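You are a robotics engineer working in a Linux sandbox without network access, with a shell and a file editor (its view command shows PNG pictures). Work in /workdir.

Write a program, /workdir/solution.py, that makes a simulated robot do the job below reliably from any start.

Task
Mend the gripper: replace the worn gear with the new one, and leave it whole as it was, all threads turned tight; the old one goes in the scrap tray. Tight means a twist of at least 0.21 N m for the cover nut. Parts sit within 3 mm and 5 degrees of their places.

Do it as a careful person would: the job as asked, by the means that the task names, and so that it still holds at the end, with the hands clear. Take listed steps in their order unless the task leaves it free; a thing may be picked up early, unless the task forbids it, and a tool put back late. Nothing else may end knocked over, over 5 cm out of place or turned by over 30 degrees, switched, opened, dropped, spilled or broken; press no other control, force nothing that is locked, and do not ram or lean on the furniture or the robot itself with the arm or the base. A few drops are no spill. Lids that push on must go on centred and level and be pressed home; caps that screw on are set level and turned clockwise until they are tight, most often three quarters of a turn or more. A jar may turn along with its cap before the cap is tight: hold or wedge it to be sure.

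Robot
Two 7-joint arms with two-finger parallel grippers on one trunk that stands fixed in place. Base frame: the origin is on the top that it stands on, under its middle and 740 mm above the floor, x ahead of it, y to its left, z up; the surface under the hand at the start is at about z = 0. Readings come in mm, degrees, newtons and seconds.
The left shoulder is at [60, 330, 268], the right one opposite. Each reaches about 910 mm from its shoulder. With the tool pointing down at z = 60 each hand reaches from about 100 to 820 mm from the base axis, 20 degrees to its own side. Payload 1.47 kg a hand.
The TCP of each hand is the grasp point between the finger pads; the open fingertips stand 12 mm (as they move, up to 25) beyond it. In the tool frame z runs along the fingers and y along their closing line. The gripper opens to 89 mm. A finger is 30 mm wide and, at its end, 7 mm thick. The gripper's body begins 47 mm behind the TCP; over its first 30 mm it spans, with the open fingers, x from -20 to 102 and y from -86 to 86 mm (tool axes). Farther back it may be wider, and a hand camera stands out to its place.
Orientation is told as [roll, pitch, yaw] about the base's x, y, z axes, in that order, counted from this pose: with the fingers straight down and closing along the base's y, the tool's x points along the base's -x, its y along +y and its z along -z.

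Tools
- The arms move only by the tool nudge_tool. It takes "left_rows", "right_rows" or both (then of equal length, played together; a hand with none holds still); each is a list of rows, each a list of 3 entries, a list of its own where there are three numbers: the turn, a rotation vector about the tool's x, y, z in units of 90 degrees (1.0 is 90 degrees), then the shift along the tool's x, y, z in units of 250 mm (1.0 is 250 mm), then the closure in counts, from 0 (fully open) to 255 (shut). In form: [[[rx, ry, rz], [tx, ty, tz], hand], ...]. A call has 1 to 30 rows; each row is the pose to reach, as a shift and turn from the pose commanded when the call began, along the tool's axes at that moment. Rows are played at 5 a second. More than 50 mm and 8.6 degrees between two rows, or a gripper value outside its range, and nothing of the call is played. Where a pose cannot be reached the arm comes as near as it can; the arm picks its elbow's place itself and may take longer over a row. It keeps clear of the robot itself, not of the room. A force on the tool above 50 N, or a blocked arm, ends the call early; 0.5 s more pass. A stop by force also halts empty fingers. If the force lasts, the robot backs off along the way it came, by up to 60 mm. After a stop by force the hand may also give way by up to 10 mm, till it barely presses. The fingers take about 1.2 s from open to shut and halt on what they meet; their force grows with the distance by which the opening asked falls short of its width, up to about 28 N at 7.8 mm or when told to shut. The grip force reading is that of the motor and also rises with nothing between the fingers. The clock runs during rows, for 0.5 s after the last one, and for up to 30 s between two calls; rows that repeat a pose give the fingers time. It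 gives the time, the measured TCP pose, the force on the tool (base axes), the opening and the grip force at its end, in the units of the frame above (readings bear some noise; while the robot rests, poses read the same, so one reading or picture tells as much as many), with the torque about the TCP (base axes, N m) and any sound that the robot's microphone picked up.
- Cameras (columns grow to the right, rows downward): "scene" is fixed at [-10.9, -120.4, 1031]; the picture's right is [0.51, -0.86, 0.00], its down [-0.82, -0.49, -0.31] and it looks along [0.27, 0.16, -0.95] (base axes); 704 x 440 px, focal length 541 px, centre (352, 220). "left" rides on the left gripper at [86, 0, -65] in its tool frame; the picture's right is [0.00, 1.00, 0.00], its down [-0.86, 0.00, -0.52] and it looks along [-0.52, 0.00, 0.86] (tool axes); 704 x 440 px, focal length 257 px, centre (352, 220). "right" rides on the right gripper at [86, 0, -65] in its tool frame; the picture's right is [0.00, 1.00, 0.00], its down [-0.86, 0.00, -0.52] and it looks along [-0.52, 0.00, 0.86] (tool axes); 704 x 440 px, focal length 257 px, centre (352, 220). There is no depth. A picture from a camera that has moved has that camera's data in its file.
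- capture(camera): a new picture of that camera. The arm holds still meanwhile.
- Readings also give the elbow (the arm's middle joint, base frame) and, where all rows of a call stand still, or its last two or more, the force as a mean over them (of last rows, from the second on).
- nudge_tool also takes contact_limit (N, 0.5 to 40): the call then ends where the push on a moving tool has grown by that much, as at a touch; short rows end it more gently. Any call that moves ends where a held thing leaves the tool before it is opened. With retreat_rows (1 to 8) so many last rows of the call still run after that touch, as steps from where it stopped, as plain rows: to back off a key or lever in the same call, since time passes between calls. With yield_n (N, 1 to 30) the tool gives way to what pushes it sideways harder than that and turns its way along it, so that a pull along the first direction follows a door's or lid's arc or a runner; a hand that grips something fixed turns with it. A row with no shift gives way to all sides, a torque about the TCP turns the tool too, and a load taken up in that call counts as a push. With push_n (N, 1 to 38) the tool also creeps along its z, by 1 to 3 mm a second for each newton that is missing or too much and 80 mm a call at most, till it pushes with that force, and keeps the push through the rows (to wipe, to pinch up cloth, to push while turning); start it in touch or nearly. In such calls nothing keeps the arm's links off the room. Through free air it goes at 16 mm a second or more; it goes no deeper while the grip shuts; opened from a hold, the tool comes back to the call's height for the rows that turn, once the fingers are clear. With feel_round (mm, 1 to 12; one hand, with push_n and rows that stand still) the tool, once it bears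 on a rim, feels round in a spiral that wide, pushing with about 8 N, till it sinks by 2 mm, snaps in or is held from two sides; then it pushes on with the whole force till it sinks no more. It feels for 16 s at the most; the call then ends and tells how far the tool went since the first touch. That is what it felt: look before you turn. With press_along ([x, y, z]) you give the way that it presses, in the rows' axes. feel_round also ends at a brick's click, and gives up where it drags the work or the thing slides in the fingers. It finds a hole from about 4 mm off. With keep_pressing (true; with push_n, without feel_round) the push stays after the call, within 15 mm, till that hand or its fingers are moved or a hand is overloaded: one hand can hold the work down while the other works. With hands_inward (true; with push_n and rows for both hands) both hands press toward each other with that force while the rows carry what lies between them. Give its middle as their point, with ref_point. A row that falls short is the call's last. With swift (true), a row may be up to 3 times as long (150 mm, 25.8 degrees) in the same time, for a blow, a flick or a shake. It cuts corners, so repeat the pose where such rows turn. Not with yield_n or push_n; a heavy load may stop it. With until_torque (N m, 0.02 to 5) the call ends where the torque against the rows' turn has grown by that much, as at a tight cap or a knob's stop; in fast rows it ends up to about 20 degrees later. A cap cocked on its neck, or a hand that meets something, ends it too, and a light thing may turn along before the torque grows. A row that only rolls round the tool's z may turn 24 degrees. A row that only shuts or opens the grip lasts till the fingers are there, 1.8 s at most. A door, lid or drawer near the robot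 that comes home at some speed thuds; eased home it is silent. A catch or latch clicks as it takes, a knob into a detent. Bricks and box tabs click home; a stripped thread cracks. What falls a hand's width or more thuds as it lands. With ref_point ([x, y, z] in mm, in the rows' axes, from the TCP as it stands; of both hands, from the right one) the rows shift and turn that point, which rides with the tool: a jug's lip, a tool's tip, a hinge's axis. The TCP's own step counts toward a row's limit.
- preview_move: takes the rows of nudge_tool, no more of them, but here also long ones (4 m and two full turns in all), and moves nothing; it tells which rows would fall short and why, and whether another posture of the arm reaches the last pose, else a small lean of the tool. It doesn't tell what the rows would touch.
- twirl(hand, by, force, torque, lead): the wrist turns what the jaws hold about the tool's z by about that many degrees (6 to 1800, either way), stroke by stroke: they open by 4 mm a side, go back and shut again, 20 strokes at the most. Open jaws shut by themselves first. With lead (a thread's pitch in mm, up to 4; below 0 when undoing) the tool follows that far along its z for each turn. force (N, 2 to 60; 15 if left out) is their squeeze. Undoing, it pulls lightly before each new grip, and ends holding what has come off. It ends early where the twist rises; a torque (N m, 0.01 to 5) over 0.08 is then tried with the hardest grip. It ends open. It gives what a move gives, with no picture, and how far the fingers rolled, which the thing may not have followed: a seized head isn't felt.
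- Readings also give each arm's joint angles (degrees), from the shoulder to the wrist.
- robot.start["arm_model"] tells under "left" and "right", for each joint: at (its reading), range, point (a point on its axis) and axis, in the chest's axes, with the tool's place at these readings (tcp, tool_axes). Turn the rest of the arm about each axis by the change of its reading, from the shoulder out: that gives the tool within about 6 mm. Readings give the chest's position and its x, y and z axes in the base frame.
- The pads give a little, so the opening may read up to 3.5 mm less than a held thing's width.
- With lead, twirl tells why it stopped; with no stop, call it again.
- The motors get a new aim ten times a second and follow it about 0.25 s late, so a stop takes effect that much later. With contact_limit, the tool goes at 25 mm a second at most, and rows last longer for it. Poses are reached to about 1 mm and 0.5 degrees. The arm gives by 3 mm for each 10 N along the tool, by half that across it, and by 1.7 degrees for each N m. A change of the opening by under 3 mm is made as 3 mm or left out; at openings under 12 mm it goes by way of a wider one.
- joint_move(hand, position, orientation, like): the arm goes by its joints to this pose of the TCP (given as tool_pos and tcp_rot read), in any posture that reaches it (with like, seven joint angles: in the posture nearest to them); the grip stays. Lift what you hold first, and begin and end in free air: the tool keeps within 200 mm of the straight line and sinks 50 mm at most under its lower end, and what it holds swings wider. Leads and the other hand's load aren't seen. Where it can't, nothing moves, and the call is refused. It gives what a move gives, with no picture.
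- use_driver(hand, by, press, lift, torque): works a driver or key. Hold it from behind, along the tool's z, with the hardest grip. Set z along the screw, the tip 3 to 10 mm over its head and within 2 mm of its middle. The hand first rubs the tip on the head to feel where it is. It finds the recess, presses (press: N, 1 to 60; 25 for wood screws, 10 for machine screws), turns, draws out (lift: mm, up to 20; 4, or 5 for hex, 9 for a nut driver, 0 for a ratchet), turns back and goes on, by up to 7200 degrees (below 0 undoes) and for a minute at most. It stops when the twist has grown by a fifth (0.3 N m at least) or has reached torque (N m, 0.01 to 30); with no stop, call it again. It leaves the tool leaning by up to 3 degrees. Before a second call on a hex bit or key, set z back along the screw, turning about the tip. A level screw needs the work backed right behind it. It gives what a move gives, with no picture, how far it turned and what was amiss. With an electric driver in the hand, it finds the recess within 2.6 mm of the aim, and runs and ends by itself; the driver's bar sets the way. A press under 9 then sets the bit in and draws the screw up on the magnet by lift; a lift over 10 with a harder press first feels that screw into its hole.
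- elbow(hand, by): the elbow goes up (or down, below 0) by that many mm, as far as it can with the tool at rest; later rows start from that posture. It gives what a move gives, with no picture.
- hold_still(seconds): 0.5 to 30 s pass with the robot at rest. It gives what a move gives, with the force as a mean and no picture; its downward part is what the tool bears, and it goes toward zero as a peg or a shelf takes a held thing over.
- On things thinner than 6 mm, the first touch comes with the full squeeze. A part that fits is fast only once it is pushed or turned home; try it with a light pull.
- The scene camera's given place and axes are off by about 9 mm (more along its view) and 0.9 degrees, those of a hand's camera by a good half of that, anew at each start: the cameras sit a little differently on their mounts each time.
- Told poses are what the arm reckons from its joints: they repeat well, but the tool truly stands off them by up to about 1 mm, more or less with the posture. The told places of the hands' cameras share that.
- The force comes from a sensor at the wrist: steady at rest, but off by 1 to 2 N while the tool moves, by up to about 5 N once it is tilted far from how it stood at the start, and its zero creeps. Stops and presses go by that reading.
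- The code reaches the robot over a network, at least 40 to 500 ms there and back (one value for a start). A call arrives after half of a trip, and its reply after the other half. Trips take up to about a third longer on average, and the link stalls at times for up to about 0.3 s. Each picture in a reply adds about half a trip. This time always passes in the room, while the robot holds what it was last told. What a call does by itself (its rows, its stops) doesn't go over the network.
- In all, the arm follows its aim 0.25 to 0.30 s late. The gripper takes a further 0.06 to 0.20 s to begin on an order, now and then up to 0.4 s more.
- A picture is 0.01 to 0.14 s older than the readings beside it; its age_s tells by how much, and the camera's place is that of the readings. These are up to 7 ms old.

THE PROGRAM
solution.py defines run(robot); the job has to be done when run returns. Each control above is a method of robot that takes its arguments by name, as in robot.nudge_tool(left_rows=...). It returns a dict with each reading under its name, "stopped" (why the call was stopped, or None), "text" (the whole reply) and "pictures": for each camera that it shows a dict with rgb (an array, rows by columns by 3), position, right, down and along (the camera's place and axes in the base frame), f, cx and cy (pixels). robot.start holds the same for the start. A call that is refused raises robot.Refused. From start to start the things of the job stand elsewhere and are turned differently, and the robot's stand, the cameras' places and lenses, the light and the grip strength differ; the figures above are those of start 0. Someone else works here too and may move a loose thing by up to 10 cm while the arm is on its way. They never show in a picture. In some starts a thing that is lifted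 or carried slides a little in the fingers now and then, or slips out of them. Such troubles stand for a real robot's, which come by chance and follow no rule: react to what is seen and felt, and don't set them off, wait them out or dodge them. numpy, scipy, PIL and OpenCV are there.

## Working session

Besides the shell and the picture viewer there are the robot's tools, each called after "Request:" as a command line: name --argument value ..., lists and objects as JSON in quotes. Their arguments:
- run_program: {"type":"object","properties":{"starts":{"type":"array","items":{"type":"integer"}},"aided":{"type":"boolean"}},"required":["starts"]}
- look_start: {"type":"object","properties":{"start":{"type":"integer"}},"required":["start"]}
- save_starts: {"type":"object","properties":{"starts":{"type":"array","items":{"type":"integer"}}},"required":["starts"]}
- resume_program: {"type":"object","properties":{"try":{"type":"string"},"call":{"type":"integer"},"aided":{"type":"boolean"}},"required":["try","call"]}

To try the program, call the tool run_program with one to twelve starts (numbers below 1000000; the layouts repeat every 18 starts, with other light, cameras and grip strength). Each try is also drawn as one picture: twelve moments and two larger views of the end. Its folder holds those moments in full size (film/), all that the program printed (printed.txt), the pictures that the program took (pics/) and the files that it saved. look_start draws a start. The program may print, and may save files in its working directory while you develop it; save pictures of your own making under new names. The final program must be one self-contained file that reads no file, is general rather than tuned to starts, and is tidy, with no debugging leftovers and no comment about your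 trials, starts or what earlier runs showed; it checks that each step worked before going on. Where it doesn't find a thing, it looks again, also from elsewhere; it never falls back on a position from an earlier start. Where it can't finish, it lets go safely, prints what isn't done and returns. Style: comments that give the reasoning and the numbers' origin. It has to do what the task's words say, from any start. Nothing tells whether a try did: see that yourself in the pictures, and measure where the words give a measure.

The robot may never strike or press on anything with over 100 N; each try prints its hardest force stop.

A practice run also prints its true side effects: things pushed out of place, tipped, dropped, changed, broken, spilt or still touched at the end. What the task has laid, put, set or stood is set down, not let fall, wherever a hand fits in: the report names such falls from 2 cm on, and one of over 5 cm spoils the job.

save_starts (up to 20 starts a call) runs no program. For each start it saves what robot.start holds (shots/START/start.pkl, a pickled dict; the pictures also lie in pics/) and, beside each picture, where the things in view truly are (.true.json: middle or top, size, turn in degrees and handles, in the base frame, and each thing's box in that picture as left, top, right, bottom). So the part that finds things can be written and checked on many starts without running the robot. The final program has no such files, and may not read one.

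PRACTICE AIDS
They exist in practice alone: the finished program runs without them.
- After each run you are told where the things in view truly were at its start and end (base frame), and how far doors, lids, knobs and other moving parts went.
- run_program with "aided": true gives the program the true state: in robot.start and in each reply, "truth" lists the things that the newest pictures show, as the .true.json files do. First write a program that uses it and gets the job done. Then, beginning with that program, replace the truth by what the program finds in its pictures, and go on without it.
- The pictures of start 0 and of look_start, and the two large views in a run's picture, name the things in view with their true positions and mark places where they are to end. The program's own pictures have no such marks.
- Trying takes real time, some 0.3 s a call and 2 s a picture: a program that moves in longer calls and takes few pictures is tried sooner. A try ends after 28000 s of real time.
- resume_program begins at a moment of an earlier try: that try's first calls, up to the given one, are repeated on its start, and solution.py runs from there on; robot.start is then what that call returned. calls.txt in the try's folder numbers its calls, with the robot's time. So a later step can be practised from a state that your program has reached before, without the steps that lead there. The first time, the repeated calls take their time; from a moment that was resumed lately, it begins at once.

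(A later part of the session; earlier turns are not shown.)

```bash
cd /workdir; sed -n 331,700p dev/p4_job.py; cat dev/p9_debug.py
```

```text
    def take_off(self, part, seat, clear):
        """Lifts the cover or the worn gear out of the gripper."""
        hand = self.main
        for _ in range(ATTEMPTS):
            part.pose = self.on_fixture(0, seat)
            hand.travel(at_height(part.pose, seat + LOOK_UP - 20), hand.facing(part.pose))
            if self.grip(hand, part, hand.facing(part.pose)):
                self.lift_out(hand, clear + 4)
                return
        raise GiveUp(f"the {part.name} cannot be gripped")

    def insert(self, y, seat, entry, turn=0.0):
        """Slides the held part over its pin or studs. Gives whether it went down to its seat."""
        hand = self.main
        part = hand.held
        target = self.on_fixture(y, seat, turn)

        def hand_yaw():
            if part.period is None:
                return hand.facing(target)
            fitting = hand.yaw + target[5] - self.held_pose(hand)[5]
            return hand.facing(target) + wrap(fitting - hand.facing(target), part.period)
        self.carry(hand, target, hand_yaw())
        shot = self.check_grip(hand)
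        # The arm's own error changes with its posture, so the fixture is measured from this one.
        shot.screens.append((self.held_pose(hand)[:3], axes_of(self.held_pose(hand)),
                             np.array([[(-part.size[0] / 2, -part.size[1] / 2, 0),
                                        (part.size[0] / 2, part.size[1] / 2, part.height)]])))
        seen, _, support = fit([shot], PLATE, self.fixture, (0.5, 0.5, 0, 0, 0, 0.2))
        if support > 0.6:
            target[:2] = (seen[:3] + axes_of(seen) @ (0, y, 0))[:2]
        yaw = hand_yaw()
        # The play is half a millimetre. The joints stick on small moves, so the last errors
        # are taken out while the hand sinks.
        for gap in (8, 5, 2.5):
            offset = rot_z(yaw) @ DOWN @ part.in_hand[0]
            hand.follow([at_height(target, target[2] - seat + entry + gap) - offset], yaw, 0.0, step=3, contact_limit=5)
        if self.lower(hand, target[2]) > 2:
            hand.stay(push_n=6, feel_round=3)
        return self.held_pose(hand)[2] - target[2] < 2

    # ------------------------------------------------------------------------ the steps

    def centre_on_nut(self, nut, stud, foot):
        hand = self.main
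        place = self.on_fixture(stud, foot + nut.grip_height)[:3]
        hand.go([place], hand.facing(place), 0.0, step=3)

    def unscrew(self, nut, stud):
        hand = self.main
        nut.pose = self.on_fixture(stud, NUT_SEAT)
        hand.travel(at_height(nut.pose, NUT_SEAT + LOOK_UP - 20), hand.facing(nut.pose))
        if not self.reach_for(hand, nut, hand.facing(nut.pose)):
            raise GiveUp(f"the fingers do not get round the {nut.name}")
        foot = NUT_SEAT
        for _ in range(6):              # a call makes over two of the thread's six turns
            stopped, rolled = hand.twirl(by=-1800, force=40, lead=-THREAD_PITCH)
            foot = min(foot + THREAD_PITCH * rolled / 360, THREAD_START)
            if "still held" in stopped:
                self.note_grip(hand, nut, level_pose(hand.p, hand.p[2] - nut.grip_height))
                self.lift_out(hand, STUD_TOP + 6)
                self.check_grip(hand)
                self.lay_down(hand)
                return
            self.centre_on_nut(nut, stud, foot)
        raise GiveUp(f"the {nut.name} does not come off")

    def scrap_worn_gear(self):
        hand = self.main
        self.take_off(self.worn, GEAR_SEAT, PIN_TOP)
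        self.carry(hand, self.tray.pose, *self.stance(hand, self.tray))
        if not self.find(hand, self.tray):
            raise GiveUp("the tray is out of reach")
        hand.go([at_height(self.tray.pose, hand.p[2])], *self.stance(hand, self.tray))
        if self.lower(hand, TRAY_FLOOR) > 12:
            raise GiveUp("the worn gear does not reach the tray's floor")
        self.worn.pose = level_pose(self.held_pose(hand), TRAY_FLOOR)
        self.let_go(hand, self.worn)

    def mesh_phase(self):
        """How far the gear must be turned to suit the racks, told by where the jaws stand."""
        hand = self.main
        hand.travel(at_height(self.fixture, 170), self.fixture[5] - hand.sign * 90)
        shot, shifts = Shot(hand), []
        for jaw in JAWS:
            start = self.on_fixture(jaw, 0)
            pose, _, support = fit([shot], JAW, start, (4, 4, 0, 0, 0, 0), (8, 4, 2, 1.5))
            shifts.append(rot_z(start[5])[:, 1] @ (pose - start)[:3] if support > 0.5 else 0.0)
        return math.degrees((shifts[1] - shifts[0]) / 2 / PITCH_RADIUS)

    def fit_part(self, part, y, seat, entry, turn=0.0):
        for _ in range(ATTEMPTS):
            self.pick(part)
            if self.insert(y, seat, entry, turn):
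                part.pose = self.on_fixture(y, seat, turn)
                return
            self.lift_out(self.main, entry + 6)
            self.lay_down(self.main)
        raise GiveUp(f"the {part.name} does not go into its place")

    def is_tight(self):
        """Tries a short turn with the hardest grip: the wrist feels what the nut withstands."""
        hand = self.main
        hand.shut()
        stopped = hand.follow([hand.aim_p], hand.yaw - 14, until_torque=TIGHT)
        hand.open(42)
        return "torque" in (stopped or "")

    def screw_on(self, nut, stud):
        hand = self.main
        self.fit_part(nut, stud, THREAD_START, STUD_TOP)
        foot = THREAD_START
        for _ in range(7):
            stopped, rolled = hand.twirl(by=1800, force=30, lead=THREAD_PITCH, torque=0.3)
            foot = NUT_SEAT if stopped else max(foot - THREAD_PITCH * rolled / 360, NUT_SEAT)
            self.centre_on_nut(nut, stud, foot)
            if self.is_tight() and stopped:
                nut.pose = self.on_fixture(stud, NUT_SEAT)
                self.let_go(hand, nut)
                return
        raise GiveUp(f"the {nut.name} does not get tight")

    def mend(self):
        self.survey()
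        self.rest(self.helper)
        self.fixture = self.calibrate(self.main, WHOLE, ((0, 220, -120), (-62, 125, -110), (62, 125, -30), (-90, 150, 30), (62, 150, 110), (0, 125, 70)))
        for nut, stud in zip(self.nuts, STUDS):
            self.unscrew(nut, stud)
        self.take_off(self.cover, COVER_SEAT, STUD_TOP)
        self.lay_down(self.main)
        self.scrap_worn_gear()
        self.fit_part(self.new, 0, GEAR_SEAT, PIN_TOP, self.mesh_phase())
        self.let_go(self.main, self.new)
        self.fit_part(self.cover, 0, COVER_SEAT, STUD_TOP)
        self.let_go(self.main, self.cover)
        for nut, stud in zip(self.nuts, STUDS):
            self.screw_on(nut, stud)
        self.rest(self.main)


def run(robot):
    job = Job(robot)
    try:
        job.mend()
    except (GiveUp, Dropped) as reason:
        print("Not done:", repr(reason))


# ======================= development harness (not part of the final file)
import pickle, traceback, functools, time as _time
np.set_printoptions(precision=2, suppress=True, linewidth=220)
_LOG = open("log.txt", "w"); _REC = []; _ST = {"t": 0, "depth": 0, "n": 0, "truth": None, "ctx": []}
def _log(*a):
    print(f"{_ST['n']:4d} {_ST['t']:6.1f}", "  " * _ST["depth"], *a, file=_LOG, flush=True)
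def _fmt(x):
    if isinstance(x, (Hand,)): return x.side
    if isinstance(x, Thing): return x.name
    if isinstance(x, Shot): return f"shot{getattr(x,'n','')}"
    if isinstance(x, Model): return "model"
    if isinstance(x, (float, np.floating)): return f"{x:.2f}"
    if isinstance(x, (tuple, list)): return "(" + ",".join(_fmt(i) for i in x) + ")"
    return str(x)
class _Spy:
    def __init__(s, robot): s._r = robot; s.start = robot.start; s.Refused = robot.Refused
    def __getattr__(s, name):
        f = getattr(s._r, name)
        def call(**k):
            r = f(**k); _ST["n"] += 1; _ST["t"] = r.get("t", _ST["t"])
            if name == "capture": _ST["truth"] = r.get("truth"); _ST["pic"] = r["pictures"][k["camera"]]; return r
            side = k.get("hand") or ("left" if "left_rows" in k else "right")
            extra = " | ".join(l for l in r["text"].split("\n") if not l.startswith(("left_", "right_", "chest", "t:", "right joints", "left joints", "truth")))
            opts = {a: b for a, b in k.items() if not a.endswith("_rows")}
            _log(f". {name[:5]} {side[0]} {len(k.get(side + '_rows', []))}r {opts or ''} p", r[side + "_tool_pos"], r[side + "_tcp_rot"], "w", r[side + "_gripper_width"],
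                 "F", r[side + "_contact_force"], "Tz", r[side + "_wrist_torque"][2], "q", [round(q) for q in r[side + "_joint angles"]], extra[:260])
            return r
        return call
def _trace(cls, name):
    f = getattr(cls, name)
    @functools.wraps(f)
    def g(self, *a, **k):
        _log(f"> {name}", _fmt(a), k or ""); _ST["depth"] += 1; _ST["ctx"].append(name)
        try: r = f(self, *a, **k)
        except BaseException as e:
            _ST["depth"] -= 1; _ST["ctx"].pop(); _log(f"! {name}", repr(e)); raise
        _ST["depth"] -= 1; _ST["ctx"].pop()
        if r is not None: _log(f"< {name}", _fmt(r))
        return r
    setattr(cls, name, g)
for _n, _f in list(vars(Job).items()):
    if callable(_f) and _n not in ("__init__", "on_fixture", "from_fixture", "room", "rest_spot", "held_pose", "stance"): _trace(Job, _n)
_shot_init = Shot.__init__
def _si(self, hand):
    _shot_init(self, hand); self.n = _ST["n"]
    pic = dict(_ST["pic"]); pic.pop("rgb")
    held = hand.held
    _REC.append(dict(n=self.n, side=hand.side, pic=pic, p=hand.p, R=hand.R, w=hand.opening, mount=hand.mount.copy(), tint=hand.table_tint, ctx=list(_ST["ctx"]),
                     cam=(hand.camera_place, hand.camera_axes), truth=_ST["truth"], held=held and (held.name, held.in_hand), fixture=_ST["job"].fixture,
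                     poses={t.name: t.pose for t in _ST["job"].things}))
    if _ST["truth"]:
        _log("  TRUE", "; ".join(f"{t['name']} {t['centre']} z{t['foot_top_z'][0]} y{t['yaw']} t{t['tilt']}" for t in _ST["truth"] if "centre" in t and any(k in t["name"] for k in ("gear", "cover", "tray"))).replace(".0", ""))
Shot.__init__ = _si
_job_init = Job.__init__
def _ji(self, robot): _job_init(self, robot); _ST["job"] = self
Job.__init__ = _ji
_fit = fit
def fit(shots, model, pose, spread, *a, **k):
    r = _fit(shots, model, pose, spread, *a, **k)
    _log("  fit", _fmt(shots), [n for n, m in globals().items() if m is model], r[0], "d", r[0] - pose, f"sup {r[2]:.2f}", r[1] if len(shots) > 1 else "")
    return r
_run = run
def run(robot):
    try: _run(_Spy(robot))
    except Exception:
        print(traceback.format_exc()[-900:]); _log(traceback.format_exc())
    pickle.dump(_REC, open("rec.pkl", "wb"))
    print("calls", _ST["n"], "t", _ST["t"])
```

```bash
cd /workdir; ls runs | tail -12; cat dev/lg.sh; dev/lg.sh 016_start0 100 160 210
```

```text
013_start0
013_start1
013_start13
013_start7
014_start0
015_start0
016_start0
016_start1
016_start13
016_start16
016_start17
016_start2
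#!/bin/bash
# lg.sh run from to [width]
awk -v a=$2 -v b=$3 '$1>=a && $1<=b' /workdir/runs/$1/log.txt | sed -E -e "s/\{'hand': '(right|left)', //" -e 's/ +/ /g' -e 's/; the commanded pose.*//' -e 's/the force on the tool changed by as much as was asked/CONTACT/' -e 's/stopped in row ([0-9]+) \((right|left) hand\)/stop@\1/' | cut -c1-${4:-230}
 100 582.1 . nudge r 25r p [354.9, -217.0, 379.6] [0.1, 0.3, -105.2] w 38.4 F [1.1, 0.4, -0.2] Tz 0.02 q [20, -30, 0, 120, 0, 90, -54] 
 101 584.5 . nudge r 9r p [349.6, -329.6, 379.6] [-0.1, -0.1, -49.9] w 38.4 F [1.0, 0.7, 0.1] Tz 0.0 q [30, -38, -19, 123, -12, 94, -116] 
 101 584.5 > calibrate (left,model,((0,200,-90),(0,140,0),(0,140,90))) 
 102 588.7 . nudge l 18r p [376.0, 119.7, 199.2] [0.1, 0.2, 56.2] w 88.8 F [-0.5, 0.0, -0.6] Tz 0.01 q [49, -16, -15, 138, -4, 58, -86] 
 103 588.7 TRUE new gear [202, 304, 11] z0 y-178 t0; gripper cover [274, -68, 11] z0 y-90 t0; cover nut [319, 258, 8] z0 y-36 t0; cover nut [375, -20, 8] z0 y-106 t0; scrap tray [335, -260, 15] z0 y-90 t0
 104 592.4 . nudge l 14r p [376.2, 119.9, 139.4] [-0.3, -0.2, 146.5] w 88.8 F [-0.3, -0.2, -0.6] Tz 0.02 q [38, -10, -4, 143, -1, 47, 1] 
 105 592.4 TRUE new gear [202, 304, 11] z0 y-178 t0; gripper cover [274, -68, 11] z0 y-90 t0; cover nut [319, 258, 8] z0 y-36 t0; cover nut [375, -20, 8] z0 y-106 t0; scrap tray [335, -260, 15] z0 y-90 t0
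 106 596.0 . nudge l 14r p [376.1, 120.0, 140.1] [-0.1, -0.1, -123.5] w 88.8 F [-0.4, -0.2, -0.3] Tz 0.02 q [34, -10, 0, 143, 0, 47, 90] 
 107 596.0 TRUE new gear [202, 304, 11] z0 y-178 t0; gripper cover [274, -68, 11] z0 y-90 t0; cover nut [319, 258, 8] z0 y-36 t0; cover nut [375, -20, 8] z0 y-106 t0; worn gear [333, -261, 15] z4 y-131 t0; scra
 107 596.0 fit (shot103,shot105,shot107) ['PLATE'] [375.23 119.64 -0.08 0. 0. 359.76] d [-0.78 -0.02 -0.02 0. 0. 0. ] sup 0.99 [-5.04 0.99 -2.71 0.27 -0.29 -0.22]
 107 596.0 < calibrate [375.23 119.64 -0.08 0. 0. 359.76]
 107 596.0 > find (left,new gear) 
 108 599.6 . nudge l 14r p [199.4, 305.0, 114.8] [-0.3, -21.7, 170.0] w 88.8 F [-0.3, 0.6, -0.9] Tz 0.06 q [32, -45, -23, 169, -14, 76, 14] 
 109 599.6 TRUE new gear [202, 304, 11] z0 y-178 t0; gripper cover [274, -68, 11] z0 y-90 t0; cover nut [319, 258, 8] z0 y-36 t0; cover nut [375, -20, 8] z0 y-106 t0; scrap tray [335, -260, 15] z0 y-90 t0
 109 599.6 > spot (shot109,new gear) 
 109 599.6 > measure (shot109,new gear,[202.84 303.88 0. 0. 0. 36.87],3.00) 
 109 599.6 fit (shot109) ['GEAR'] [202.92 304.22 0. 0. 0. 31.69] d [ 0.08 0.34 0. 0. 0. -0.18] sup 0.90 
 109 599.6 < measure ([202.92 304.22 0. 0. 0. 31.69],0.90)
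 109 599.6 < spot [202.92 304.22 0. 0. 0. 31.69]
 109 599.6 < find True
 109 599.6 > grip (left,new gear,169.74,20.90) 
 109 599.6 > reach_for (left,new gear,169.74,20.90) 
 110 601.7 . nudge l 2r p [199.5, 305.0, 114.8] [-0.3, -21.6, 170.0] w 37.7 F [-0.3, 0.6, -1.0] Tz 0.05 q [32, -45, -23, 169, -14, 76, 14] 
 111 603.1 . nudge l 4r p [211.7, 302.4, 70.1] [0.2, -20.9, 169.8] w 37.7 F [-0.4, 0.4, -0.8] Tz 0.04 q [33, -33, -27, 172, -15, 61, 12] 
 112 605.3 . nudge l 8r {'contact_limit': 8} p [211.9, 302.5, 39.8] [0.2, -20.9, 169.8] w 37.7 F [-0.3, 0.3, -0.7] Tz 0.03 q [34, -25, -29, 173, -15, 51, 11] 
 112 605.3 < reach_for True
 113 606.9 . nudge l 2r p [211.9, 302.5, 39.8] [0.2, -20.9, 169.6] w 18.1 F [-0.4, 0.4, -0.7] Tz 0.04 q [34, -25, -29, 173, -15, 51, 11] 
 113 606.9 > note_grip (left,new gear,[202.88 304.01 0. 0. 0. 31.69]) 
 113 606.9 > check_grip (left) 
 114 606.9 TRUE new gear [202, 304, 11] z0 y-178 t0; gripper cover [274, -68, 11] z0 y-90 t0; cover nut [319, 258, 8] z0 y-36 t0; cover nut [375, -20, 8] z0 y-106 t0; scrap tray [335, -260, 15] z0 y-90 t0
 114 606.9 fit (shot114) ['GEAR'] [203.94 303.77 1.09 -0.92 0.91 30.8 ] d [ 1.06 -0.24 1.09 -0.92 0.91 -0.89] sup 0.60 
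 114 606.9 < check_grip shot114
 114 606.9 < grip True
 114 606.9 > lay_down (left,20.90) 
 114 606.9 > free_spot (new gear,left,20.90) 
 114 606.9 < free_spot [222. 154.]
 114 606.9 > carry (left,[222. 154.],132.59,20.90) 
 115 608.7 . nudge l 4r p [212.2, 302.7, 77.8] [0.2, -20.9, 169.6] w 18.1 F [-0.4, 0.4, -1.0] Tz 0.03 q [33, -35, -27, 171, -16, 64, 13] 
 116 611.1 . nudge l 9r p [221.3, 153.6, 77.7] [0.2, -20.9, 132.5] w 18.1 F [0.1, 0.6, -1.2] Tz 0.04 q [60, -12, -13, 156, -3, 57, 2] 
 116 611.1 > lower (left,0) 
 117 613.1 . nudge l 7r {'contact_limit': 5} p [222.0, 153.6, 49.6] [0.2, -20.9, 132.5] w 18.1 F [-0.1, 0.1, -1.2] Tz 0.02 q [60, -7, -13, 157, -2, 51, 1] 
 118 615.2 . nudge l 9r {'contact_limit': 3.5} p [222.0, 153.7, 40.0] [0.1, -20.9, 132.5] w 18.1 F [-0.1, 0.5, -0.7] Tz 0.04 q [60, -5, -13, 157, -1, 49, 1] stop@7: CONTACT
 118 615.2 < lower 0.20
 118 615.2 > let_go (left,new gear) 
 119 616.6 . nudge l 2r p [222.0, 153.7, 40.0] [0.2, -20.9, 132.5] w 37.7 F [-0.2, 0.5, -1.0] Tz 0.04 q [60, -5, -13, 157, -1, 49, 1] 
 120 618.2 . nudge l 5r p [222.1, 153.8, 115.0] [0.1, -20.9, 132.5] w 37.7 F [0.1, 0.2, -1.3] Tz 0.02 q [59, -18, -11, 153, -3, 65, 3] 
 120 618.2 > rest (left) 
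 121 620.6 . nudge l 9r p [221.1, 153.6, 379.6] [0.1, -20.9, 132.5] w 37.7 F [0.1, 0.2, -1.3] Tz 0.04 q [60, -27, -9, 116, -2, 112, 5] 
 122 623.6 . nudge l 12r p [282.4, 516.3, 380.7] [0.1, 0.0, 90.0] w 37.7 F [-0.3, 0.0, -0.7] Tz 0.01 q [66, -77, -36, 116, -46, 128, -66] 
 122 623.6 > find (right,new gear) 
 123 629.1 . nudge r 24r p [215.8, 160.7, 114.1] [-0.2, -0.2, -107.7] w 38.4 F [1.6, 0.4, 0.2] Tz 0.02 q [44, 19, 30, 115, -12, 49, 9] 
 124 629.1 TRUE new gear [215, 161, 11] z0 y145 t0; gripper cover [274, -68, 11] z0 y-90 t0; cover nut [319, 258, 8] z0 y-36 t0; cover nut [375, -20, 8] z0 y-106 t0
 124 629.1 > spot (shot124,new gear) 
 124 629.1 > measure (shot124,new gear,[216.71 161.18 0. 0. 0. 14.04],3.00) 
 124 629.1 fit (shot124) ['GEAR'] [215.97 160.9 0. 0. 0. 24.44] d [ 0.77 -0.27 0. 0. 0. 0.41] sup 0.89 
 124 629.1 < measure ([215.97 160.9 0. 0. 0. 24.44],0.89)
 124 629.1 < spot [215.97 160.9 0. 0. 0. 24.44]
 124 629.1 < find True
 124 629.1 > grip (right,new gear,-107.70) 
 124 629.1 > reach_for (right,new gear,-107.70,0.00) 
 125 630.4 . nudge r 2r p [215.8, 160.5, 114.1] [-0.2, -0.2, -107.7] w 38.4 F [1.4, 0.6, 0.1] Tz 0.02 q [44, 19, 30, 115, -12, 49, 9] 
 126 631.8 . nudge r 4r p [216.0, 160.1, 66.5] [0.1, -0.1, -107.8] w 38.4 F [1.3, 0.7, 0.2] Tz 0.02 q [46, 24, 28, 117, -16, 42, 12] 
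 127 633.9 . nudge r 7r {'contact_limit': 8} p [216.0, 161.1, 36.9] [0.1, -0.1, -107.8] w 38.4 F [1.2, 0.7, 0.5] Tz 0.02 q [48, 28, 26, 117, -19, 39, 14] 
 127 633.9 < reach_for True
 128 635.5 . nudge r 2r p [215.9, 161.1, 36.9] [0.1, -0.1, -107.8] w 0.0 F [1.0, 0.6, 0.5] Tz 0.02 q [48, 28, 26, 117, -19, 39, 14] 
 128 635.5 > let_go (right,new gear) 
 129 637.1 . nudge r 2r p [215.9, 161.1, 36.8] [0.1, -0.1, -107.8] w 37.9 F [1.0, 0.5, 0.5] Tz 0.02 q [48, 28, 26, 117, -19, 39, 14] 
 130 638.7 . nudge r 5r p [216.0, 161.1, 114.5] [0.1, 0.0, -107.8] w 37.9 F [1.1, 0.4, 0.1] Tz 0.02 q [44, 19, 30, 115, -12, 49, 9] 
 130 638.7 < grip False
 130 638.7 > find (right,new gear) 
 131 639.8 . nudge r 2r p [216.2, 160.8, 115.8] [0.1, -0.1, -107.8] w 37.9 F [1.4, 0.4, -0.4] Tz 0.02 q [44, 19, 30, 115, -12, 49, 9] 
 132 639.8 TRUE new gear [138, 138, 11] z0 y152 t0; gripper cover [274, -68, 11] z0 y-90 t0; cover nut [319, 258, 8] z0 y-36 t0; cover nut [375, -20, 8] z0 y-106 t0
 132 639.8 > spot (shot132,new gear) 
 132 639.8 > measure (shot132,new gear,[135.9 137.3 0. 0. 0. 108.43],3.00) 
 132 639.8 fit (shot132) ['GEAR'] [138.5 138.23 0. 0. 0. 92.25] d [-0.4 -0.57 0. 0. 0. -1.19] sup 0.87 
 132 639.8 < measure ([138.5 138.23 0. 0. 0. 92.25],0.87)
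 132 639.8 < spot [138.5 138.23 0. 0. 0. 92.25]
 132 639.8 < find False
 132 639.8 > bring_near (new gear) 
 132 639.8 > rest (right) 
 133 642.5 . nudge r 9r p [215.4, 159.6, 380.3] [0.1, 0.0, -107.8] w 37.9 F [1.2, 0.6, 0.4] Tz 0.02 q [44, 10, 33, 82, -6, 90, 4] 
 134 646.3 . nudge r 16r p [351.7, -330.3, 378.2] [0.2, 0.2, -49.9] w 37.9 F [1.3, 0.5, 0.3] Tz 0.02 q [32, -38, -21, 123, -12, 94, -115] 
 134 646.3 > find (left,new gear) 
 135 651.1 . nudge l 21r p [138.4, 138.8, 114.7] [-0.2, -6.4, 112.4] w 37.7 F [-0.3, -0.3, -0.9] Tz 0.02 q [59, -43, 10, 170, 8, 58, -6] 
 136 651.1 TRUE new gear [138, 138, 11] z0 y152 t0; gripper cover [274, -68, 11] z0 y-90 t0; cover nut [319, 258, 8] z0 y-36 t0; cover nut [375, -20, 8] z0 y-106 t0; scrap tray [335, -260, 15] z0 y-90 t0
 136 651.1 > spot (shot136,new gear) 
 136 651.1 > measure (shot136,new gear,[138.94 138.76 0. 0. 0. 165.96],3.00) 
 136 651.1 fit (shot136) ['GEAR'] [138.52 138.06 0. 0. 0. 152.49] d [-0.42 -0.7 0. 0. 0. 1.53] sup 0.85 
 136 651.1 < measure ([138.52 138.06 0. 0. 0. 152.49],0.85)
 136 651.1 < spot [138.52 138.06 0. 0. 0. 152.49]
 136 651.1 < find True
 136 651.1 > grip (left,new gear,112.21,6.42) 
 136 651.1 > reach_for (left,new gear,112.21,6.42) 
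 137 652.4 . nudge l 2r p [138.4, 138.6, 114.9] [-0.2, -6.3, 112.4] w 37.7 F [-0.3, -0.3, -0.9] Tz 0.02 q [59, -43, 10, 170, 8, 58, -6] 
 138 653.8 . nudge l 4r p [139.7, 135.6, 67.8] [-0.2, -6.4, 112.4] w 37.7 F [-0.2, -0.2, -0.6] Tz 0.02 q [59, -32, 12, 174, 9, 44, -6] 
 139 655.8 . nudge l 7r {'contact_limit': 8} p [139.9, 135.5, 38.3] [-0.2, -6.5, 111.9] w 37.7 F [0.0, -0.4, -0.6] Tz 0.02 q [58, -24, 13, 175, 9, 35, -6] 
 139 655.8 < reach_for True
 140 657.7 . nudge l 2r p [139.9, 135.5, 38.3] [-0.2, -6.5, 111.9] w 17.6 F [0.0, -0.4, -0.4] Tz 0.02 q [58, -24, 13, 175, 9, 35, -6] 
 140 657.7 > note_grip (left,new gear,[138.95 138.23 0. 0. 0. 152.49]) 
 140 657.7 > check_grip (left) 
 141 657.7 TRUE new gear [139, 138, 11] z0 y152 t0; gripper cover [274, -68, 11] z0 y-90 t0; cover nut [319, 258, 8] z0 y-36 t0; cover nut [375, -20, 8] z0 y-106 t0; scrap tray [335, -260, 15] z0 y-90 t0
 141 657.7 fit (shot141) ['GEAR'] [139.29 137.02 1.6 0.53 -0.42 152.68] d [ 0.35 -1.21 1.6 0.53 -0.42 0.19] sup 0.59 
 141 657.7 < check_grip shot141
 141 657.7 < grip True
 141 657.7 > lay_down (left,6.42) 
 141 657.7 > free_spot (new gear,left,6.42) 
 141 657.7 < free_spot [222. 130.]
 141 657.7 > carry (left,[222. 130.],128.97,6.42) 
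 142 659.4 . nudge l 4r p [140.1, 135.1, 76.2] [-0.2, -6.4, 111.9] w 17.6 F [-0.1, -0.5, -1.0] Tz 0.01 q [58, -34, 12, 173, 9, 47, -6] 
 143 661.2 . nudge l 6r p [222.9, 130.0, 76.3] [0.3, -6.6, 128.8] w 17.6 F [-0.2, -0.4, -0.8] Tz 0.03 q [45, -21, 6, 164, 4, 43, -3] 
 143 661.2 > lower (left,0) 
 144 663.2 . nudge l 7r {'contact_limit': 5} p [222.1, 130.5, 48.0] [0.3, -6.7, 128.8] w 17.6 F [-0.4, -0.3, -0.8] Tz 0.01 q [44, -15, 7, 166, 4, 36, -3] 
 145 665.3 . nudge l 9r {'contact_limit': 3.5} p [222.1, 130.2, 38.2] [0.3, -6.7, 128.8] w 17.6 F [-0.2, -0.1, -0.3] Tz 0.02 q [44, -12, 7, 166, 3, 33, -3] stop@7: CONTACT
 145 665.3 < lower -0.09
 145 665.3 > let_go (left,new gear) 
 146 666.9 . nudge l 2r p [222.2, 130.1, 38.2] [0.3, -6.7, 128.8] w 37.7 F [-0.1, -0.3, -0.8] Tz 0.02 q [44, -12, 7, 166, 3, 33, -3] 
 147 668.5 . nudge l 5r p [221.5, 130.1, 115.2] [0.3, -6.7, 128.8] w 37.7 F [-0.2, -0.5, -0.8] Tz 0.02 q [45, -28, 7, 162, 4, 53, -4] 
 147 668.5 > rest (left) 
 148 670.9 . nudge l 9r p [220.0, 130.0, 379.8] [0.3, -6.6, 128.8] w 37.7 F [-0.2, -0.3, -0.9] Tz 0.0 q [44, -36, 4, 122, 2, 100, -3] 
 149 674.1 . nudge l 13r p [280.8, 517.1, 380.9] [-0.1, 0.2, 90.1] w 37.7 F [-0.1, -0.5, -0.7] Tz 0.02 q [52, -68, -38, 118, -40, 118, -76] 
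 149 674.1 > find (right,new gear) 
 150 679.5 . nudge r 23r p [220.6, 132.6, 114.4] [-0.2, 0.1, -109.1] w 37.9 F [1.0, 0.5, 0.2] Tz 0.02 q [43, 14, 29, 122, -9, 46, 6] 
 151 679.5 TRUE new gear [220, 133, 11] z0 y169 t0; gripper cover [274, -68, 11] z0 y-90 t0; cover nut [319, 258, 8] z0 y-36 t0; cover nut [375, -20, 8] z0 y-106 t0; scrap tray [335, -260, 15] z0 y-90 t0
 151 679.5 > spot (shot151,new gear) 
 151 679.5 > measure (shot151,new gear,[220.6 132.8 0. 0. 0. 116.57],3.00) 
 151 679.5 fit (shot151) ['GEAR'] [221.12 132.74 0. 0. 0. 108.7 ] d [ 0.52 -0.06 0. 0. 0. 2.14] sup 0.87 
 151 679.5 < measure ([221.12 132.74 0. 0. 0. 108.7 ],0.87)
 151 679.5 < spot [221.12 132.74 0. 0. 0. 108.7 ]
 151 679.5 < find True
 151 679.5 > grip (right,new gear,-109.10) 
 151 679.5 > reach_for (right,new gear,-109.10,0.00) 
 152 680.7 . nudge r 2r p [220.2, 132.6, 114.7] [-0.2, 0.1, -109.1] w 37.9 F [1.2, 0.6, 0.1] Tz 0.02 q [43, 14, 29, 122, -9, 46, 6] 
 153 682.1 . nudge r 4r p [221.1, 133.2, 66.8] [-0.2, 0.0, -109.1] w 37.9 F [1.3, 0.4, 0.1] Tz 0.01 q [44, 20, 27, 123, -14, 40, 10] 
 154 684.1 . nudge r 7r {'contact_limit': 8} p [221.6, 132.7, 37.5] [0.2, -0.3, -109.1] w 37.9 F [1.1, 1.0, 0.0] Tz 0.02 q [46, 24, 25, 123, -17, 36, 12] 
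 154 684.1 < reach_for True
 155 685.8 . nudge r 2r p [221.6, 132.6, 37.3] [0.2, -0.3, -109.1] w 17.6 F [1.2, 1.0, -0.2] Tz 0.02 q [46, 24, 25, 123, -17, 36, 12] 
 155 685.8 > note_grip (right,new gear,[221.72 132.54 0. 0. 0. 108.7 ]) 
 155 685.8 > check_grip (right) 
 156 685.8 TRUE new gear [221, 132, 11] z0 y169 t0; gripper cover [274, -68, 11] z0 y-90 t0; cover nut [319, 258, 8] z0 y-36 t0; cover nut [375, -20, 8] z0 y-106 t0; scrap tray [335, -260, 15] z0 y-90 t0
 156 685.8 fit (shot156) ['GEAR'] [221.54 132.66 0.47 1.4 -0.48 108.65] d [-0.18 0.12 0.47 1.4 -0.48 -0.05] sup 0.51 
 156 685.8 < check_grip shot156
 156 685.8 < grip True
 156 685.8 > insert (0,39.00,59.00,-0.39) 
 156 685.8 > carry (right,[376.01 119.67 38.94 0. 0. 359.38],231.57) 
 157 687.3 . nudge r 4r p [221.8, 132.5, 75.5] [0.2, -0.3, -109.1] w 17.6 F [0.9, 0.7, -0.1] Tz 0.01 q [44, 19, 28, 123, -13, 42, 9] 
 158 690.4 . nudge r 12r p [376.6, 119.5, 122.0] [0.0, 0.2, -128.6] w 17.6 F [1.1, 0.7, 0.0] Tz 0.02 q [36, 23, 21, 107, -10, 52, 10] 
 158 690.4 > check_grip (right) 
 159 690.4 TRUE new gear [376, 120, 96] z84 y150 t1; gripper cover [274, -68, 11] z0 y-90 t0; cover nut [319, 258, 8] z0 y-36 t0; cover nut [375, -20, 8] z0 y-106 t0; worn gear [333, -261, 15] z4 y-131 t0; scra
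 159 690.4 fit (shot159) ['GEAR'] [376.88 120.08 85.38 1.77 -0.44 89.42] d [ 0.09 0.35 0.68 1.26 -0.29 0.22] sup 0.52 
 159 690.4 < check_grip shot159
 159 690.4 fit (shot159) ['PLATE'] [375.89 119.61 -0.06 0. 0. 359.8 ] d [-0.12 -0.05 0. 0. 0. 0.04] sup 0.98 
 160 692.5 . nudge r 7r {'contact_limit': 5} p [375.4, 119.4, 104.3] [0.0, 0.2, -128.6] w 17.6 F [1.1, 0.2, 0.2] Tz 0.01 q [37, 24, 20, 108, -11, 50, 11] 
```

```bash
cd /workdir; dev/lg.sh 016_start16 150 215 260
```

```text
 150 668.1 . nudge r 3r {'contact_limit': 5} p [375.0, 120.2, 110.8] [0.0, 0.0, -129.4] w 35.6 F [-0.4, 0.0, -1.5] Tz -0.03 q [34, 24, 24, 107, -12, 51, 13] 
 151 669.3 . nudge r 2r {'contact_limit': 5} p [374.0, 120.4, 107.6] [0.0, 0.0, -129.4] w 35.6 F [-0.3, -0.2, -1.5] Tz -0.02 q [34, 25, 24, 107, -12, 50, 13] 
 152 670.5 . nudge r 2r {'contact_limit': 5} p [374.9, 120.5, 105.0] [0.0, 0.1, -129.4] w 35.6 F [-0.3, -0.1, -1.4] Tz -0.02 q [34, 25, 23, 107, -13, 50, 13] 
 152 670.5 > lower (right,50.04) 
 153 674.1 . nudge r 15r {'contact_limit': 3.5} p [374.6, 120.2, 81.7] [0.0, 0.0, -129.4] w 35.6 F [-0.5, -0.1, -1.4] Tz -0.02 q [35, 27, 23, 108, -14, 47, 14] stop@14: CONTACT
 153 674.1 < lower -0.34
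 153 674.1 < insert True
 153 674.1 > let_go (right,cover) 
 154 675.7 . nudge r 2r p [374.6, 120.3, 81.9] [0.0, 0.0, -129.4] w 55.4 F [-0.5, 0.0, 0.2] Tz -0.02 q [35, 27, 23, 108, -14, 47, 14] 
 155 677.3 . nudge r 4r p [374.5, 120.1, 127.2] [0.0, 0.1, -129.4] w 55.4 F [-0.3, -0.2, 0.2] Tz -0.03 q [34, 23, 24, 106, -11, 53, 12] 
 155 677.3 > screw_on (first nut,-62.00) 
 155 677.3 > fit_part (first nut,-62.00,61.00,71.00) 
 155 677.3 > pick (first nut) 
 155 677.3 > find (right,first nut) 
 156 679.6 . nudge r 7r p [374.2, -18.0, 115.2] [-0.1, -0.2, -165.4] w 55.4 F [-0.5, -0.3, 0.3] Tz -0.02 q [26, 5, 19, 132, -2, 44, 32] 
 157 679.6 TRUE new gear [375, 120, 50] z39 y60 t0; gripper cover [375, 121, 60] z50 y-90 t0; cover nut [220, 153, 8] z0 y140 t0; cover nut [375, -17, 8] z0 y101 t0; worn gear [333, -262, 15] z4 y-131 t0; scrap tray [335, -260, 15] z0 y-90 t0
 157 679.6 > spot (shot157,first nut) 
 157 679.6 > measure (shot157,first nut,[372. -18. 0. 0. 0. 90.],3.00) 
 157 679.6 fit (shot157) ['NUT'] [374.25 -17.5 0. 0. 0. 90. ] d [2.25 0.5 0. 0. 0. 0. ] sup 0.93 
 157 679.6 < measure ([374.25 -17.5 0. 0. 0. 90. ],0.93)
 157 679.6 < spot [374.25 -17.5 0. 0. 0. 90. ]
 157 679.6 < find True
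 157 679.6 > grip (right,first nut,-165.40) 
 157 679.6 > reach_for (right,first nut,-165.40,0.00) 
 158 681.5 . nudge r 2r p [374.2, -17.7, 115.3] [-0.1, -0.2, -165.3] w 47.5 F [-0.4, -0.3, 0.2] Tz -0.02 q [26, 5, 19, 132, -2, 44, 32] 
 159 683.0 . nudge r 4r p [374.3, -17.4, 57.4] [-0.1, -0.2, -165.3] w 47.5 F [-0.4, -0.2, 0.1] Tz -0.02 q [27, 12, 18, 134, -6, 34, 35] 
 160 685.3 . nudge r 7r {'contact_limit': 8} p [374.3, -17.5, 28.3] [-0.1, -0.2, -165.3] w 47.5 F [-0.6, -0.3, 0.2] Tz -0.02 q [28, 17, 16, 134, -9, 30, 37] 
 160 685.3 < reach_for True
 161 687.3 . nudge r 2r p [374.0, -17.5, 28.3] [-0.1, -0.2, -165.3] w 28.1 F [-0.3, -0.1, 0.4] Tz -0.02 q [28, 17, 16, 134, -9, 30, 37] 
 161 687.3 > note_grip (right,first nut,[374.23 -17.39 0. 0. 0. 90. ]) 
 161 687.3 > check_grip (right) 
 162 687.3 TRUE new gear [375, 120, 50] z39 y60 t0; gripper cover [375, 121, 60] z50 y-90 t0; cover nut [220, 153, 8] z0 y140 t0; cover nut [375, -18, 8] z0 y101 t0; worn gear [333, -262, 15] z4 y-131 t0; scrap tray [335, -260, 15] z0 y-90 t0
 162 687.3 fit (shot162) ['NUT'] [373.17 -17.55 -0.01 -0.95 1.04 90. ] d [-1.06 -0.16 -0.01 -0.95 1.04 0. ] sup 0.66 
 162 687.3 < check_grip shot162
 162 687.3 < grip True
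 162 687.3 > insert (-62.00,61.00,71.00,0.00) 
 162 687.3 > carry (right,[374.71 58.33 61.04 0. 0. 360.02],230.97) 
 163 689.3 . nudge r 4r p [373.5, -17.6, 66.3] [-0.1, -0.2, -165.3] w 28.1 F [-0.4, -0.2, -0.6] Tz -0.02 q [27, 11, 18, 134, -6, 36, 34] 
 164 691.7 . nudge r 8r p [374.6, 58.8, 112.2] [0.2, -0.2, -129.2] w 28.1 F [-0.5, -0.2, -0.4] Tz -0.02 q [28, 16, 24, 119, -9, 47, 6] 
 164 691.7 > check_grip (right) 
 165 691.7 TRUE new gear [375, 120, 50] z39 y60 t0; gripper cover [375, 121, 60] z50 y-90 t0; cover nut [220, 153, 8] z0 y140 t0; cover nut [375, 59, 92] z84 y137 t1; worn gear [333, -262, 15] z4 y-131 t0; scrap tray [335, -260, 15] z0 y-90 t0
 165 691.7 fit (shot165) ['NUT'] [374.17 58.14 83.75 -0.94 0.21 126.1 ] d [-0.66 -0.79 -0.15 -0.75 0.44 0. ] sup 0.59 
 165 691.7 < check_grip shot165
 165 691.7 fit (shot165) ['PLATE'] [374.56 120.37 0.04 0. 0. 360.1 ] d [-0.13 0.03 0. 0. 0. 0.08] sup 0.95 
 166 693.5 . nudge r 3r {'contact_limit': 5} p [374.7, 58.6, 107.3] [0.2, -0.2, -129.3] w 28.1 F [-0.4, -0.2, -0.4] Tz -0.01 q [29, 16, 24, 119, -9, 46, 7] 
 167 694.7 . nudge r 2r {'contact_limit': 5} p [374.6, 58.5, 104.2] [-0.2, 0.1, -128.8] w 28.1 F [-0.4, -0.2, -0.5] Tz -0.02 q [28, 16, 24, 120, -9, 45, 6] 
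 168 695.9 . nudge r 2r {'contact_limit': 5} p [374.8, 58.3, 102.0] [-0.2, 0.1, -128.8] w 28.1 F [-0.6, -0.3, -0.4] Tz -0.02 q [28, 16, 24, 120, -9, 45, 6] 
 168 695.9 > lower (right,61.04) 
 169 697.2 . nudge r 10r {'contact_limit': 3.5} p [374.7, 58.0, 100.5] [-0.2, 0.1, -128.8] w 28.1 F [-0.5, -0.1, -0.5] Tz -0.02 q [28, 16, 24, 120, -9, 45, 6] stop@3: CONTACT
 169 697.2 < lower 11.16
 170 715.5 . nudge r 2r {'push_n': 6, 'feel_round': 3} p [372.5, 55.1, 88.3] [-0.2, 1.1, -128.8] w 26.3 F [1.0, 0.8, 4.4] Tz -0.01 q [28, 17, 23, 122, -10, 41, 6] the right tool went since the first touch: [-2.0, -2.6, -0.5]
 170 715.5 < insert True
 171 781.6 . twirl r 0r 'by': 1800, 'force': 30, 'lead': 1.0, 'torque': 0.3} p [374.7, 58.1, 85.5] [0.1, -1.0, 70.9] w 40.7 F [-0.2, -0.2, 0.1] Tz -0.02 q [51, 16, 0, 122, 1, 41, 159] fingers rolled: 1060.0 | strokes: 7
 171 781.6 > centre_on_nut (first nut,-62.00,58.06) 
 172 787.4 . nudge r 25r p [374.7, 58.9, 87.1] [0.3, -0.2, -128.8] w 40.7 F [-0.2, -0.3, 0.1] Tz -0.02 q [30, 18, 22, 120, -10, 44, 7] 
 172 787.4 > is_tight () 
 173 789.2 . nudge r 2r p [375.2, 58.6, 87.2] [0.4, -0.2, -128.9] w 28.1 F [1.0, -1.1, 0.5] Tz -0.02 q [30, 18, 22, 120, -11, 44, 8] 
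 174 790.6 . nudge r 3r {'until_torque': 0.26} p [375.2, 58.6, 87.2] [0.4, -0.2, -142.6] w 28.1 F [0.3, -0.5, 0.0] Tz -0.03 q [31, 18, 20, 120, -10, 44, 20] 
 175 792.2 . nudge r 2r p [374.9, 58.7, 87.0] [0.4, -0.2, -142.6] w 42.1 F [-0.4, 0.0, 0.0] Tz -0.02 q [31, 18, 20, 120, -10, 44, 20] 
 175 792.2 < is_tight False
 176 858.2 . twirl r 0r 'by': 1800, 'force': 30, 'lead': 1.0, 'torque': 0.3} p [375.0, 57.8, 84.3] [0.8, 0.0, 77.1] w 42.1 F [-0.2, 0.0, -0.2] Tz -0.02 q [50, 17, 0, 120, 1, 43, 153] fingers rolled: 1040.0 | strokes: 7
 176 858.2 > centre_on_nut (first nut,-62.00,55.17) 
 177 863.8 . nudge r 24r p [374.7, 58.3, 83.4] [0.2, 0.2, -129.2] w 42.1 F [-0.5, 0.2, -0.2] Tz -0.02 q [30, 18, 22, 121, -10, 42, 8] 
 177 863.8 > is_tight () 
 178 865.6 . nudge r 2r p [374.7, 58.3, 83.4] [0.2, 0.2, -129.2] w 27.7 F [-0.2, 0.0, 0.1] Tz -0.03 q [30, 18, 22, 121, -10, 42, 8] 
 179 867.2 . nudge r 4r {'until_torque': 0.26} p [374.7, 58.3, 83.4] [0.2, 0.2, -142.9] w 27.7 F [-0.4, 0.0, -0.1] Tz -0.02 q [32, 18, 20, 121, -10, 42, 21] 
 180 868.6 . nudge r 2r p [374.7, 58.3, 83.4] [0.2, 0.2, -142.9] w 42.1 F [-0.2, 0.0, -0.2] Tz -0.02 q [32, 18, 20, 121, -10, 42, 21] 
 180 868.6 < is_tight False
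 181 883.7 . twirl r 0r 'by': 1800, 'force': 30, 'lead': 1.0, 'torque': 0.3} p [374.6, 58.1, 83.4] [-0.1, 0.2, -137.8] w 42.1 F [-0.2, -0.2, -0.3] Tz -0.02 q [31, 18, 21, 121, -10, 42, 16] fingers rolled: 44.0 | strokes: 2 | stopped: the twist at the wrist ros
 181 883.7 > centre_on_nut (first nut,-62.00,55.00) 
 182 885.1 . nudge r 3r p [374.8, 58.0, 83.4] [0.0, 0.2, -128.8] w 42.1 F [-0.4, 0.1, -0.3] Tz -0.02 q [29, 18, 22, 121, -10, 42, 7] 
 182 885.1 > is_tight () 
 183 886.9 . nudge r 2r p [374.6, 58.1, 83.4] [-0.1, 0.2, -128.9] w 27.7 F [-0.4, 0.2, -0.3] Tz -0.15 q [29, 18, 22, 121, -10, 42, 7] 
 184 888.3 . nudge r 3r {'until_torque': 0.26} p [374.6, 58.2, 83.4] [0.1, -0.1, -140.7] w 26.3 F [-0.6, 0.8, -0.1] Tz -0.29 q [31, 18, 20, 120, -10, 43, 18] stop@3: the torque grew by the amount asked
 185 889.9 . nudge r 2r p [374.6, 58.2, 83.4] [0.1, -0.1, -140.0] w 42.1 F [-0.3, 0.0, -0.2] Tz -0.02 q [31, 18, 20, 120, -10, 43, 18] 
 185 889.9 < is_tight True
 185 889.9 > let_go (right,first nut) 
 186 891.3 . nudge r 2r p [374.7, 58.2, 83.3] [0.1, -0.1, -140.1] w 46.8 F [-0.3, 0.0, -0.2] Tz -0.02 q [31, 18, 20, 120, -10, 43, 18] 
 187 892.9 . nudge r 4r p [374.5, 57.8, 128.3] [0.1, -0.1, -140.0] w 46.8 F [-0.3, 0.0, -0.1] Tz -0.02 q [30, 14, 22, 118, -7, 49, 16] 
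 187 892.9 > screw_on (second nut,62.00) 
 187 892.9 > fit_part (second nut,62.00,61.00,71.00) 
 187 892.9 > pick (second nut) 
 187 892.9 > find (right,second nut) 
 188 895.2 . nudge r 7r p [219.4, 152.9, 114.3] [0.2, 0.0, -108.2] w 46.8 F [-0.3, 0.0, -0.1] Tz -0.02 q [42, 18, 32, 117, -13, 48, 9] 
 189 895.2 TRUE new gear [375, 120, 50] z39 y60 t0; gripper cover [375, 121, 60] z50 y-90 t0; cover nut [220, 153, 8] z0 y140 t0; cover nut [375, 58, 62] z54 y112 t0; scrap tray [335, -260, 15] z0 y-90 t0
 189 895.2 > spot (shot189,second nut) 
 189 895.2 > measure (shot189,second nut,[219. 151. 0. 0. 0. 90.],3.00) 
 189 895.2 fit (shot189) ['NUT'] [219.78 152.91 0. 0. 0. 90. ] d [0.78 1.91 0. 0. 0. 0. ] sup 0.90 
 189 895.2 < measure ([219.78 152.91 0. 0. 0. 90. ],0.90)
 189 895.2 < spot [219.78 152.91 0. 0. 0. 90. ]
 189 895.2 < find True
 189 895.2 > grip (right,second nut,-108.20) 
 189 895.2 > reach_for (right,second nut,-108.20,0.00) 
 190 896.8 . nudge r 2r p [219.7, 152.7, 114.4] [0.2, 0.0, -108.2] w 46.8 F [-0.3, 0.1, -0.1] Tz -0.02 q [42, 18, 32, 117, -13, 48, 9] 
 191 898.4 . nudge r 4r p [219.9, 153.1, 58.4] [-0.1, 0.1, -108.3] w 46.8 F [-0.4, 0.2, 0.1] Tz -0.02 q [44, 24, 29, 119, -18, 41, 12] 
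 192 900.8 . nudge r 8r {'contact_limit': 8} p [220.0, 152.9, 28.2] [-0.1, 0.1, -108.3] w 46.8 F [-0.2, 0.1, -0.2] Tz -0.02 q [45, 28, 27, 119, -20, 37, 14] 
 192 900.8 < reach_for True
 193 902.6 . nudge r 2r p [220.0, 152.8, 28.1] [-0.1, 0.1, -108.3] w 27.4 F [0.0, -0.1, -0.2] Tz -0.02 q [45, 28, 27, 119, -20, 37, 14] 
 193 902.6 > note_grip (right,second nut,[219.96 152.85 -0. 0. 0. 90. ]) 
 193 902.6 > check_grip (right) 
 194 902.6 TRUE new gear [375, 120, 50] z39 y60 t0; gripper cover [375, 121, 60] z50 y-90 t0; cover nut [220, 153, 8] z0 y140 t0; cover nut [375, 58, 62] z54 y112 t0; scrap tray [335, -260, 15] z0 y-90 t0
 194 902.6 fit (shot194) ['NUT'] [219.65 151.88 0.28 -1.11 -0.18 90. ] d [-0.32 -0.97 0.28 -1.11 -0.18 0. ] sup 0.69 
 194 902.6 < check_grip shot194
 194 902.6 < grip True
 194 902.6 > insert (62.00,61.00,71.00,0.00) 
 194 902.6 > carry (right,[374.67 182.33 61.04 0. 0. 360.02],238.43) 
 195 904.6 . nudge r 4r p [219.9, 152.2, 65.9] [-0.1, 0.1, -108.3] w 27.4 F [-0.3, -0.1, -0.8] Tz -0.02 q [43, 23, 29, 119, -17, 42, 12] 
 196 907.8 . nudge r 12r p [374.3, 182.4, 111.9] [0.1, -0.1, -121.5] w 27.4 F [-0.2, 0.1, -0.7] Tz -0.02 q [40, 34, 23, 92, -15, 57, 10] 
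 196 907.8 > check_grip (right) 
 197 907.8 TRUE new gear [375, 120, 50] z39 y60 t0; gripper cover [375, 121, 60] z50 y-90 t0; cover nut [375, 182, 92] z84 y127 t0; cover nut [375, 58, 62] z54 y112 t0
 197 907.8 fit (shot197) ['NUT'] [373.09 180.81 83.64 1.17 -0.92 76.8 ] d [-1.22 -1.51 -0.16 1.45 -0.85 0. ] sup 0.62 
 197 907.8 < check_grip shot197
 197 907.8 fit (shot197) ['PLATE'] [374.66 118.59 0.04 0. 0. 359.98] d [-0.03 -1.74 0. 0. 0. -0.03] sup 0.78 
 198 909.6 . nudge r 3r {'contact_limit': 5} p [374.9, 181.1, 106.6] [0.1, -0.1, -121.5] w 27.4 F [-0.4, 0.1, -0.7] Tz -0.02 q [40, 34, 23, 93, -16, 56, 9] 
 199 910.9 . nudge r 2r {'contact_limit': 5} p [375.0, 180.9, 104.1] [0.1, -0.1, -121.5] w 27.4 F [-0.4, 0.1, -0.8] Tz -0.01 q [40, 34, 23, 93, -16, 56, 10] 
 200 912.1 . nudge r 2r {'contact_limit': 5} p [375.0, 180.7, 102.0] [0.1, -0.1, -121.5] w 26.6 F [-0.3, -0.1, -0.8] Tz -0.02 q [40, 35, 23, 93, -16, 56, 10] 
 200 912.1 > lower (right,61.04) 
 201 913.8 . nudge r 10r {'contact_limit': 3.5} p [374.5, 181.3, 97.2] [0.0, 0.1, -121.4] w 26.6 F [-0.1, 1.3, -1.2] Tz -0.02 q [40, 35, 23, 93, -16, 55, 10] stop@4: CONTACT
 201 913.8 < lower 8.06
 202 920.0 . nudge r 2r {'push_n': 6, 'feel_round': 3} p [374.8, 182.5, 88.3] [0.2, -0.5, -121.8] w 26.6 F [-1.1, 0.8, 0.9] Tz -0.01 q [40, 36, 22, 93, -16, 55, 10] the right tool went since the first touch: [0.1, 0.3, -0.1] | stop@2: it sank and bears again, 
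 202 920.0 < insert True
 203 986.0 . twirl r 0r 'by': 1800, 'force': 30, 'lead': 1.0, 'torque': 0.3} p [374.7, 181.9, 85.0] [0.1, 0.3, 57.4] w 40.7 F [-0.2, 0.0, -0.2] Tz -0.01 q [69, 35, -13, 94, 10, 53, 175] fingers rolled: 1080.0 | strokes: 7
 203 986.0 > centre_on_nut (second nut,62.00,58.00) 
 204 991.8 . nudge r 25r p [374.6, 182.4, 85.9] [0.2, 0.0, -135.6] w 40.7 F [-0.3, 0.1, -0.3] Tz -0.01 q [44, 35, 18, 94, -13, 53, 22] 
 205 993.2 . nudge r 3r p [374.6, 181.5, 85.7] [0.2, 0.0, -121.5] w 40.7 F [-0.5, 0.0, -0.1] Tz -0.01 q [42, 36, 20, 94, -15, 53, 9] 
 205 993.2 > is_tight () 
 206 995.0 . nudge r 2r p [374.5, 181.7, 85.8] [0.2, 0.0, -121.6] w 26.6 F [-0.8, 0.3, 0.1] Tz -0.03 q [42, 36, 20, 94, -15, 53, 9] 
 207 996.6 . nudge r 4r {'until_torque': 0.26} p [374.4, 181.7, 85.8] [0.1, 0.1, -135.4] w 26.6 F [-0.6, 0.2, -0.2] Tz -0.03 q [44, 35, 18, 94, -13, 53, 22] 
 208 998.2 . nudge r 2r p [374.4, 181.7, 85.7] [0.1, 0.1, -135.4] w 42.1 F [-0.4, 0.0, 0.0] Tz -0.01 q [44, 35, 18, 94, -13, 53, 22] 
 208 998.2 < is_tight False
 209 1064.3 . twirl r 0r 'by': 1800, 'force': 30, 'lead': 1.0, 'torque': 0.3} p [374.6, 181.9, 84.0] [0.6, 0.6, 54.2] w 40.7 F [-0.3, 0.5, 0.1] Tz -0.01 q [74, 36, -19, 93, 14, 54, 175] fingers rolled: 1070.0 | strokes: 7
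 209 1064.3 > centre_on_nut (second nut,62.00,55.03) 
 210 1070.1 . nudge r 25r p [375.0, 182.8, 83.2] [0.1, 0.3, -142.1] w 41.0 F [-0.3, 0.3, 0.0] Tz -0.01 q [49, 35, 12, 94, -9, 52, 26] 
 211 1071.7 . nudge r 4r p [374.9, 182.2, 83.4] [-0.2, 0.0, -121.7] w 40.7 F [-0.2, 0.3, 0.0] Tz -0.01 q [45, 35, 16, 94, -11, 52, 7] 
 211 1071.7 > is_tight () 
 212 1073.5 . nudge r 2r p [374.7, 182.3, 83.3] [0.1, 0.4, -121.8] w 27.4 F [-1.0, 0.7, 0.0] Tz -0.05 q [46, 35, 16, 94, -11, 52, 7] 
 213 1075.5 . nudge r 4r {'until_torque': 0.26} p [374.7, 182.2, 83.3] [0.1, 0.2, -135.6] w 26.6 F [-0.5, 1.0, -0.2] Tz 0.05 q [48, 35, 13, 94, -10, 52, 20] 
 214 1077.2 . nudge r 2r p [374.7, 182.2, 83.2] [0.1, 0.2, -135.6] w 42.1 F [-0.3, 0.5, -0.1] Tz -0.01 q [48, 35, 13, 94, -10, 52, 20] 
 214 1077.2 < is_tight False
 215 1090.4 . twirl r 0r 'by': 1800, 'force': 30, 'lead': 1.0, 'torque': 0.3} p [374.9, 182.3, 83.1] [0.0, 0.2, -148.4] w 41.0 F [-0.5, 0.2, 0.1] Tz -0.01 q [50, 35, 11, 94, -8, 52, 32] fingers rolled: 1.0 | strokes: 2 | stopped: the twist at the wrist rose to
 215 1090.4 > centre_on_nut (second nut,62.00,55.00) 
```

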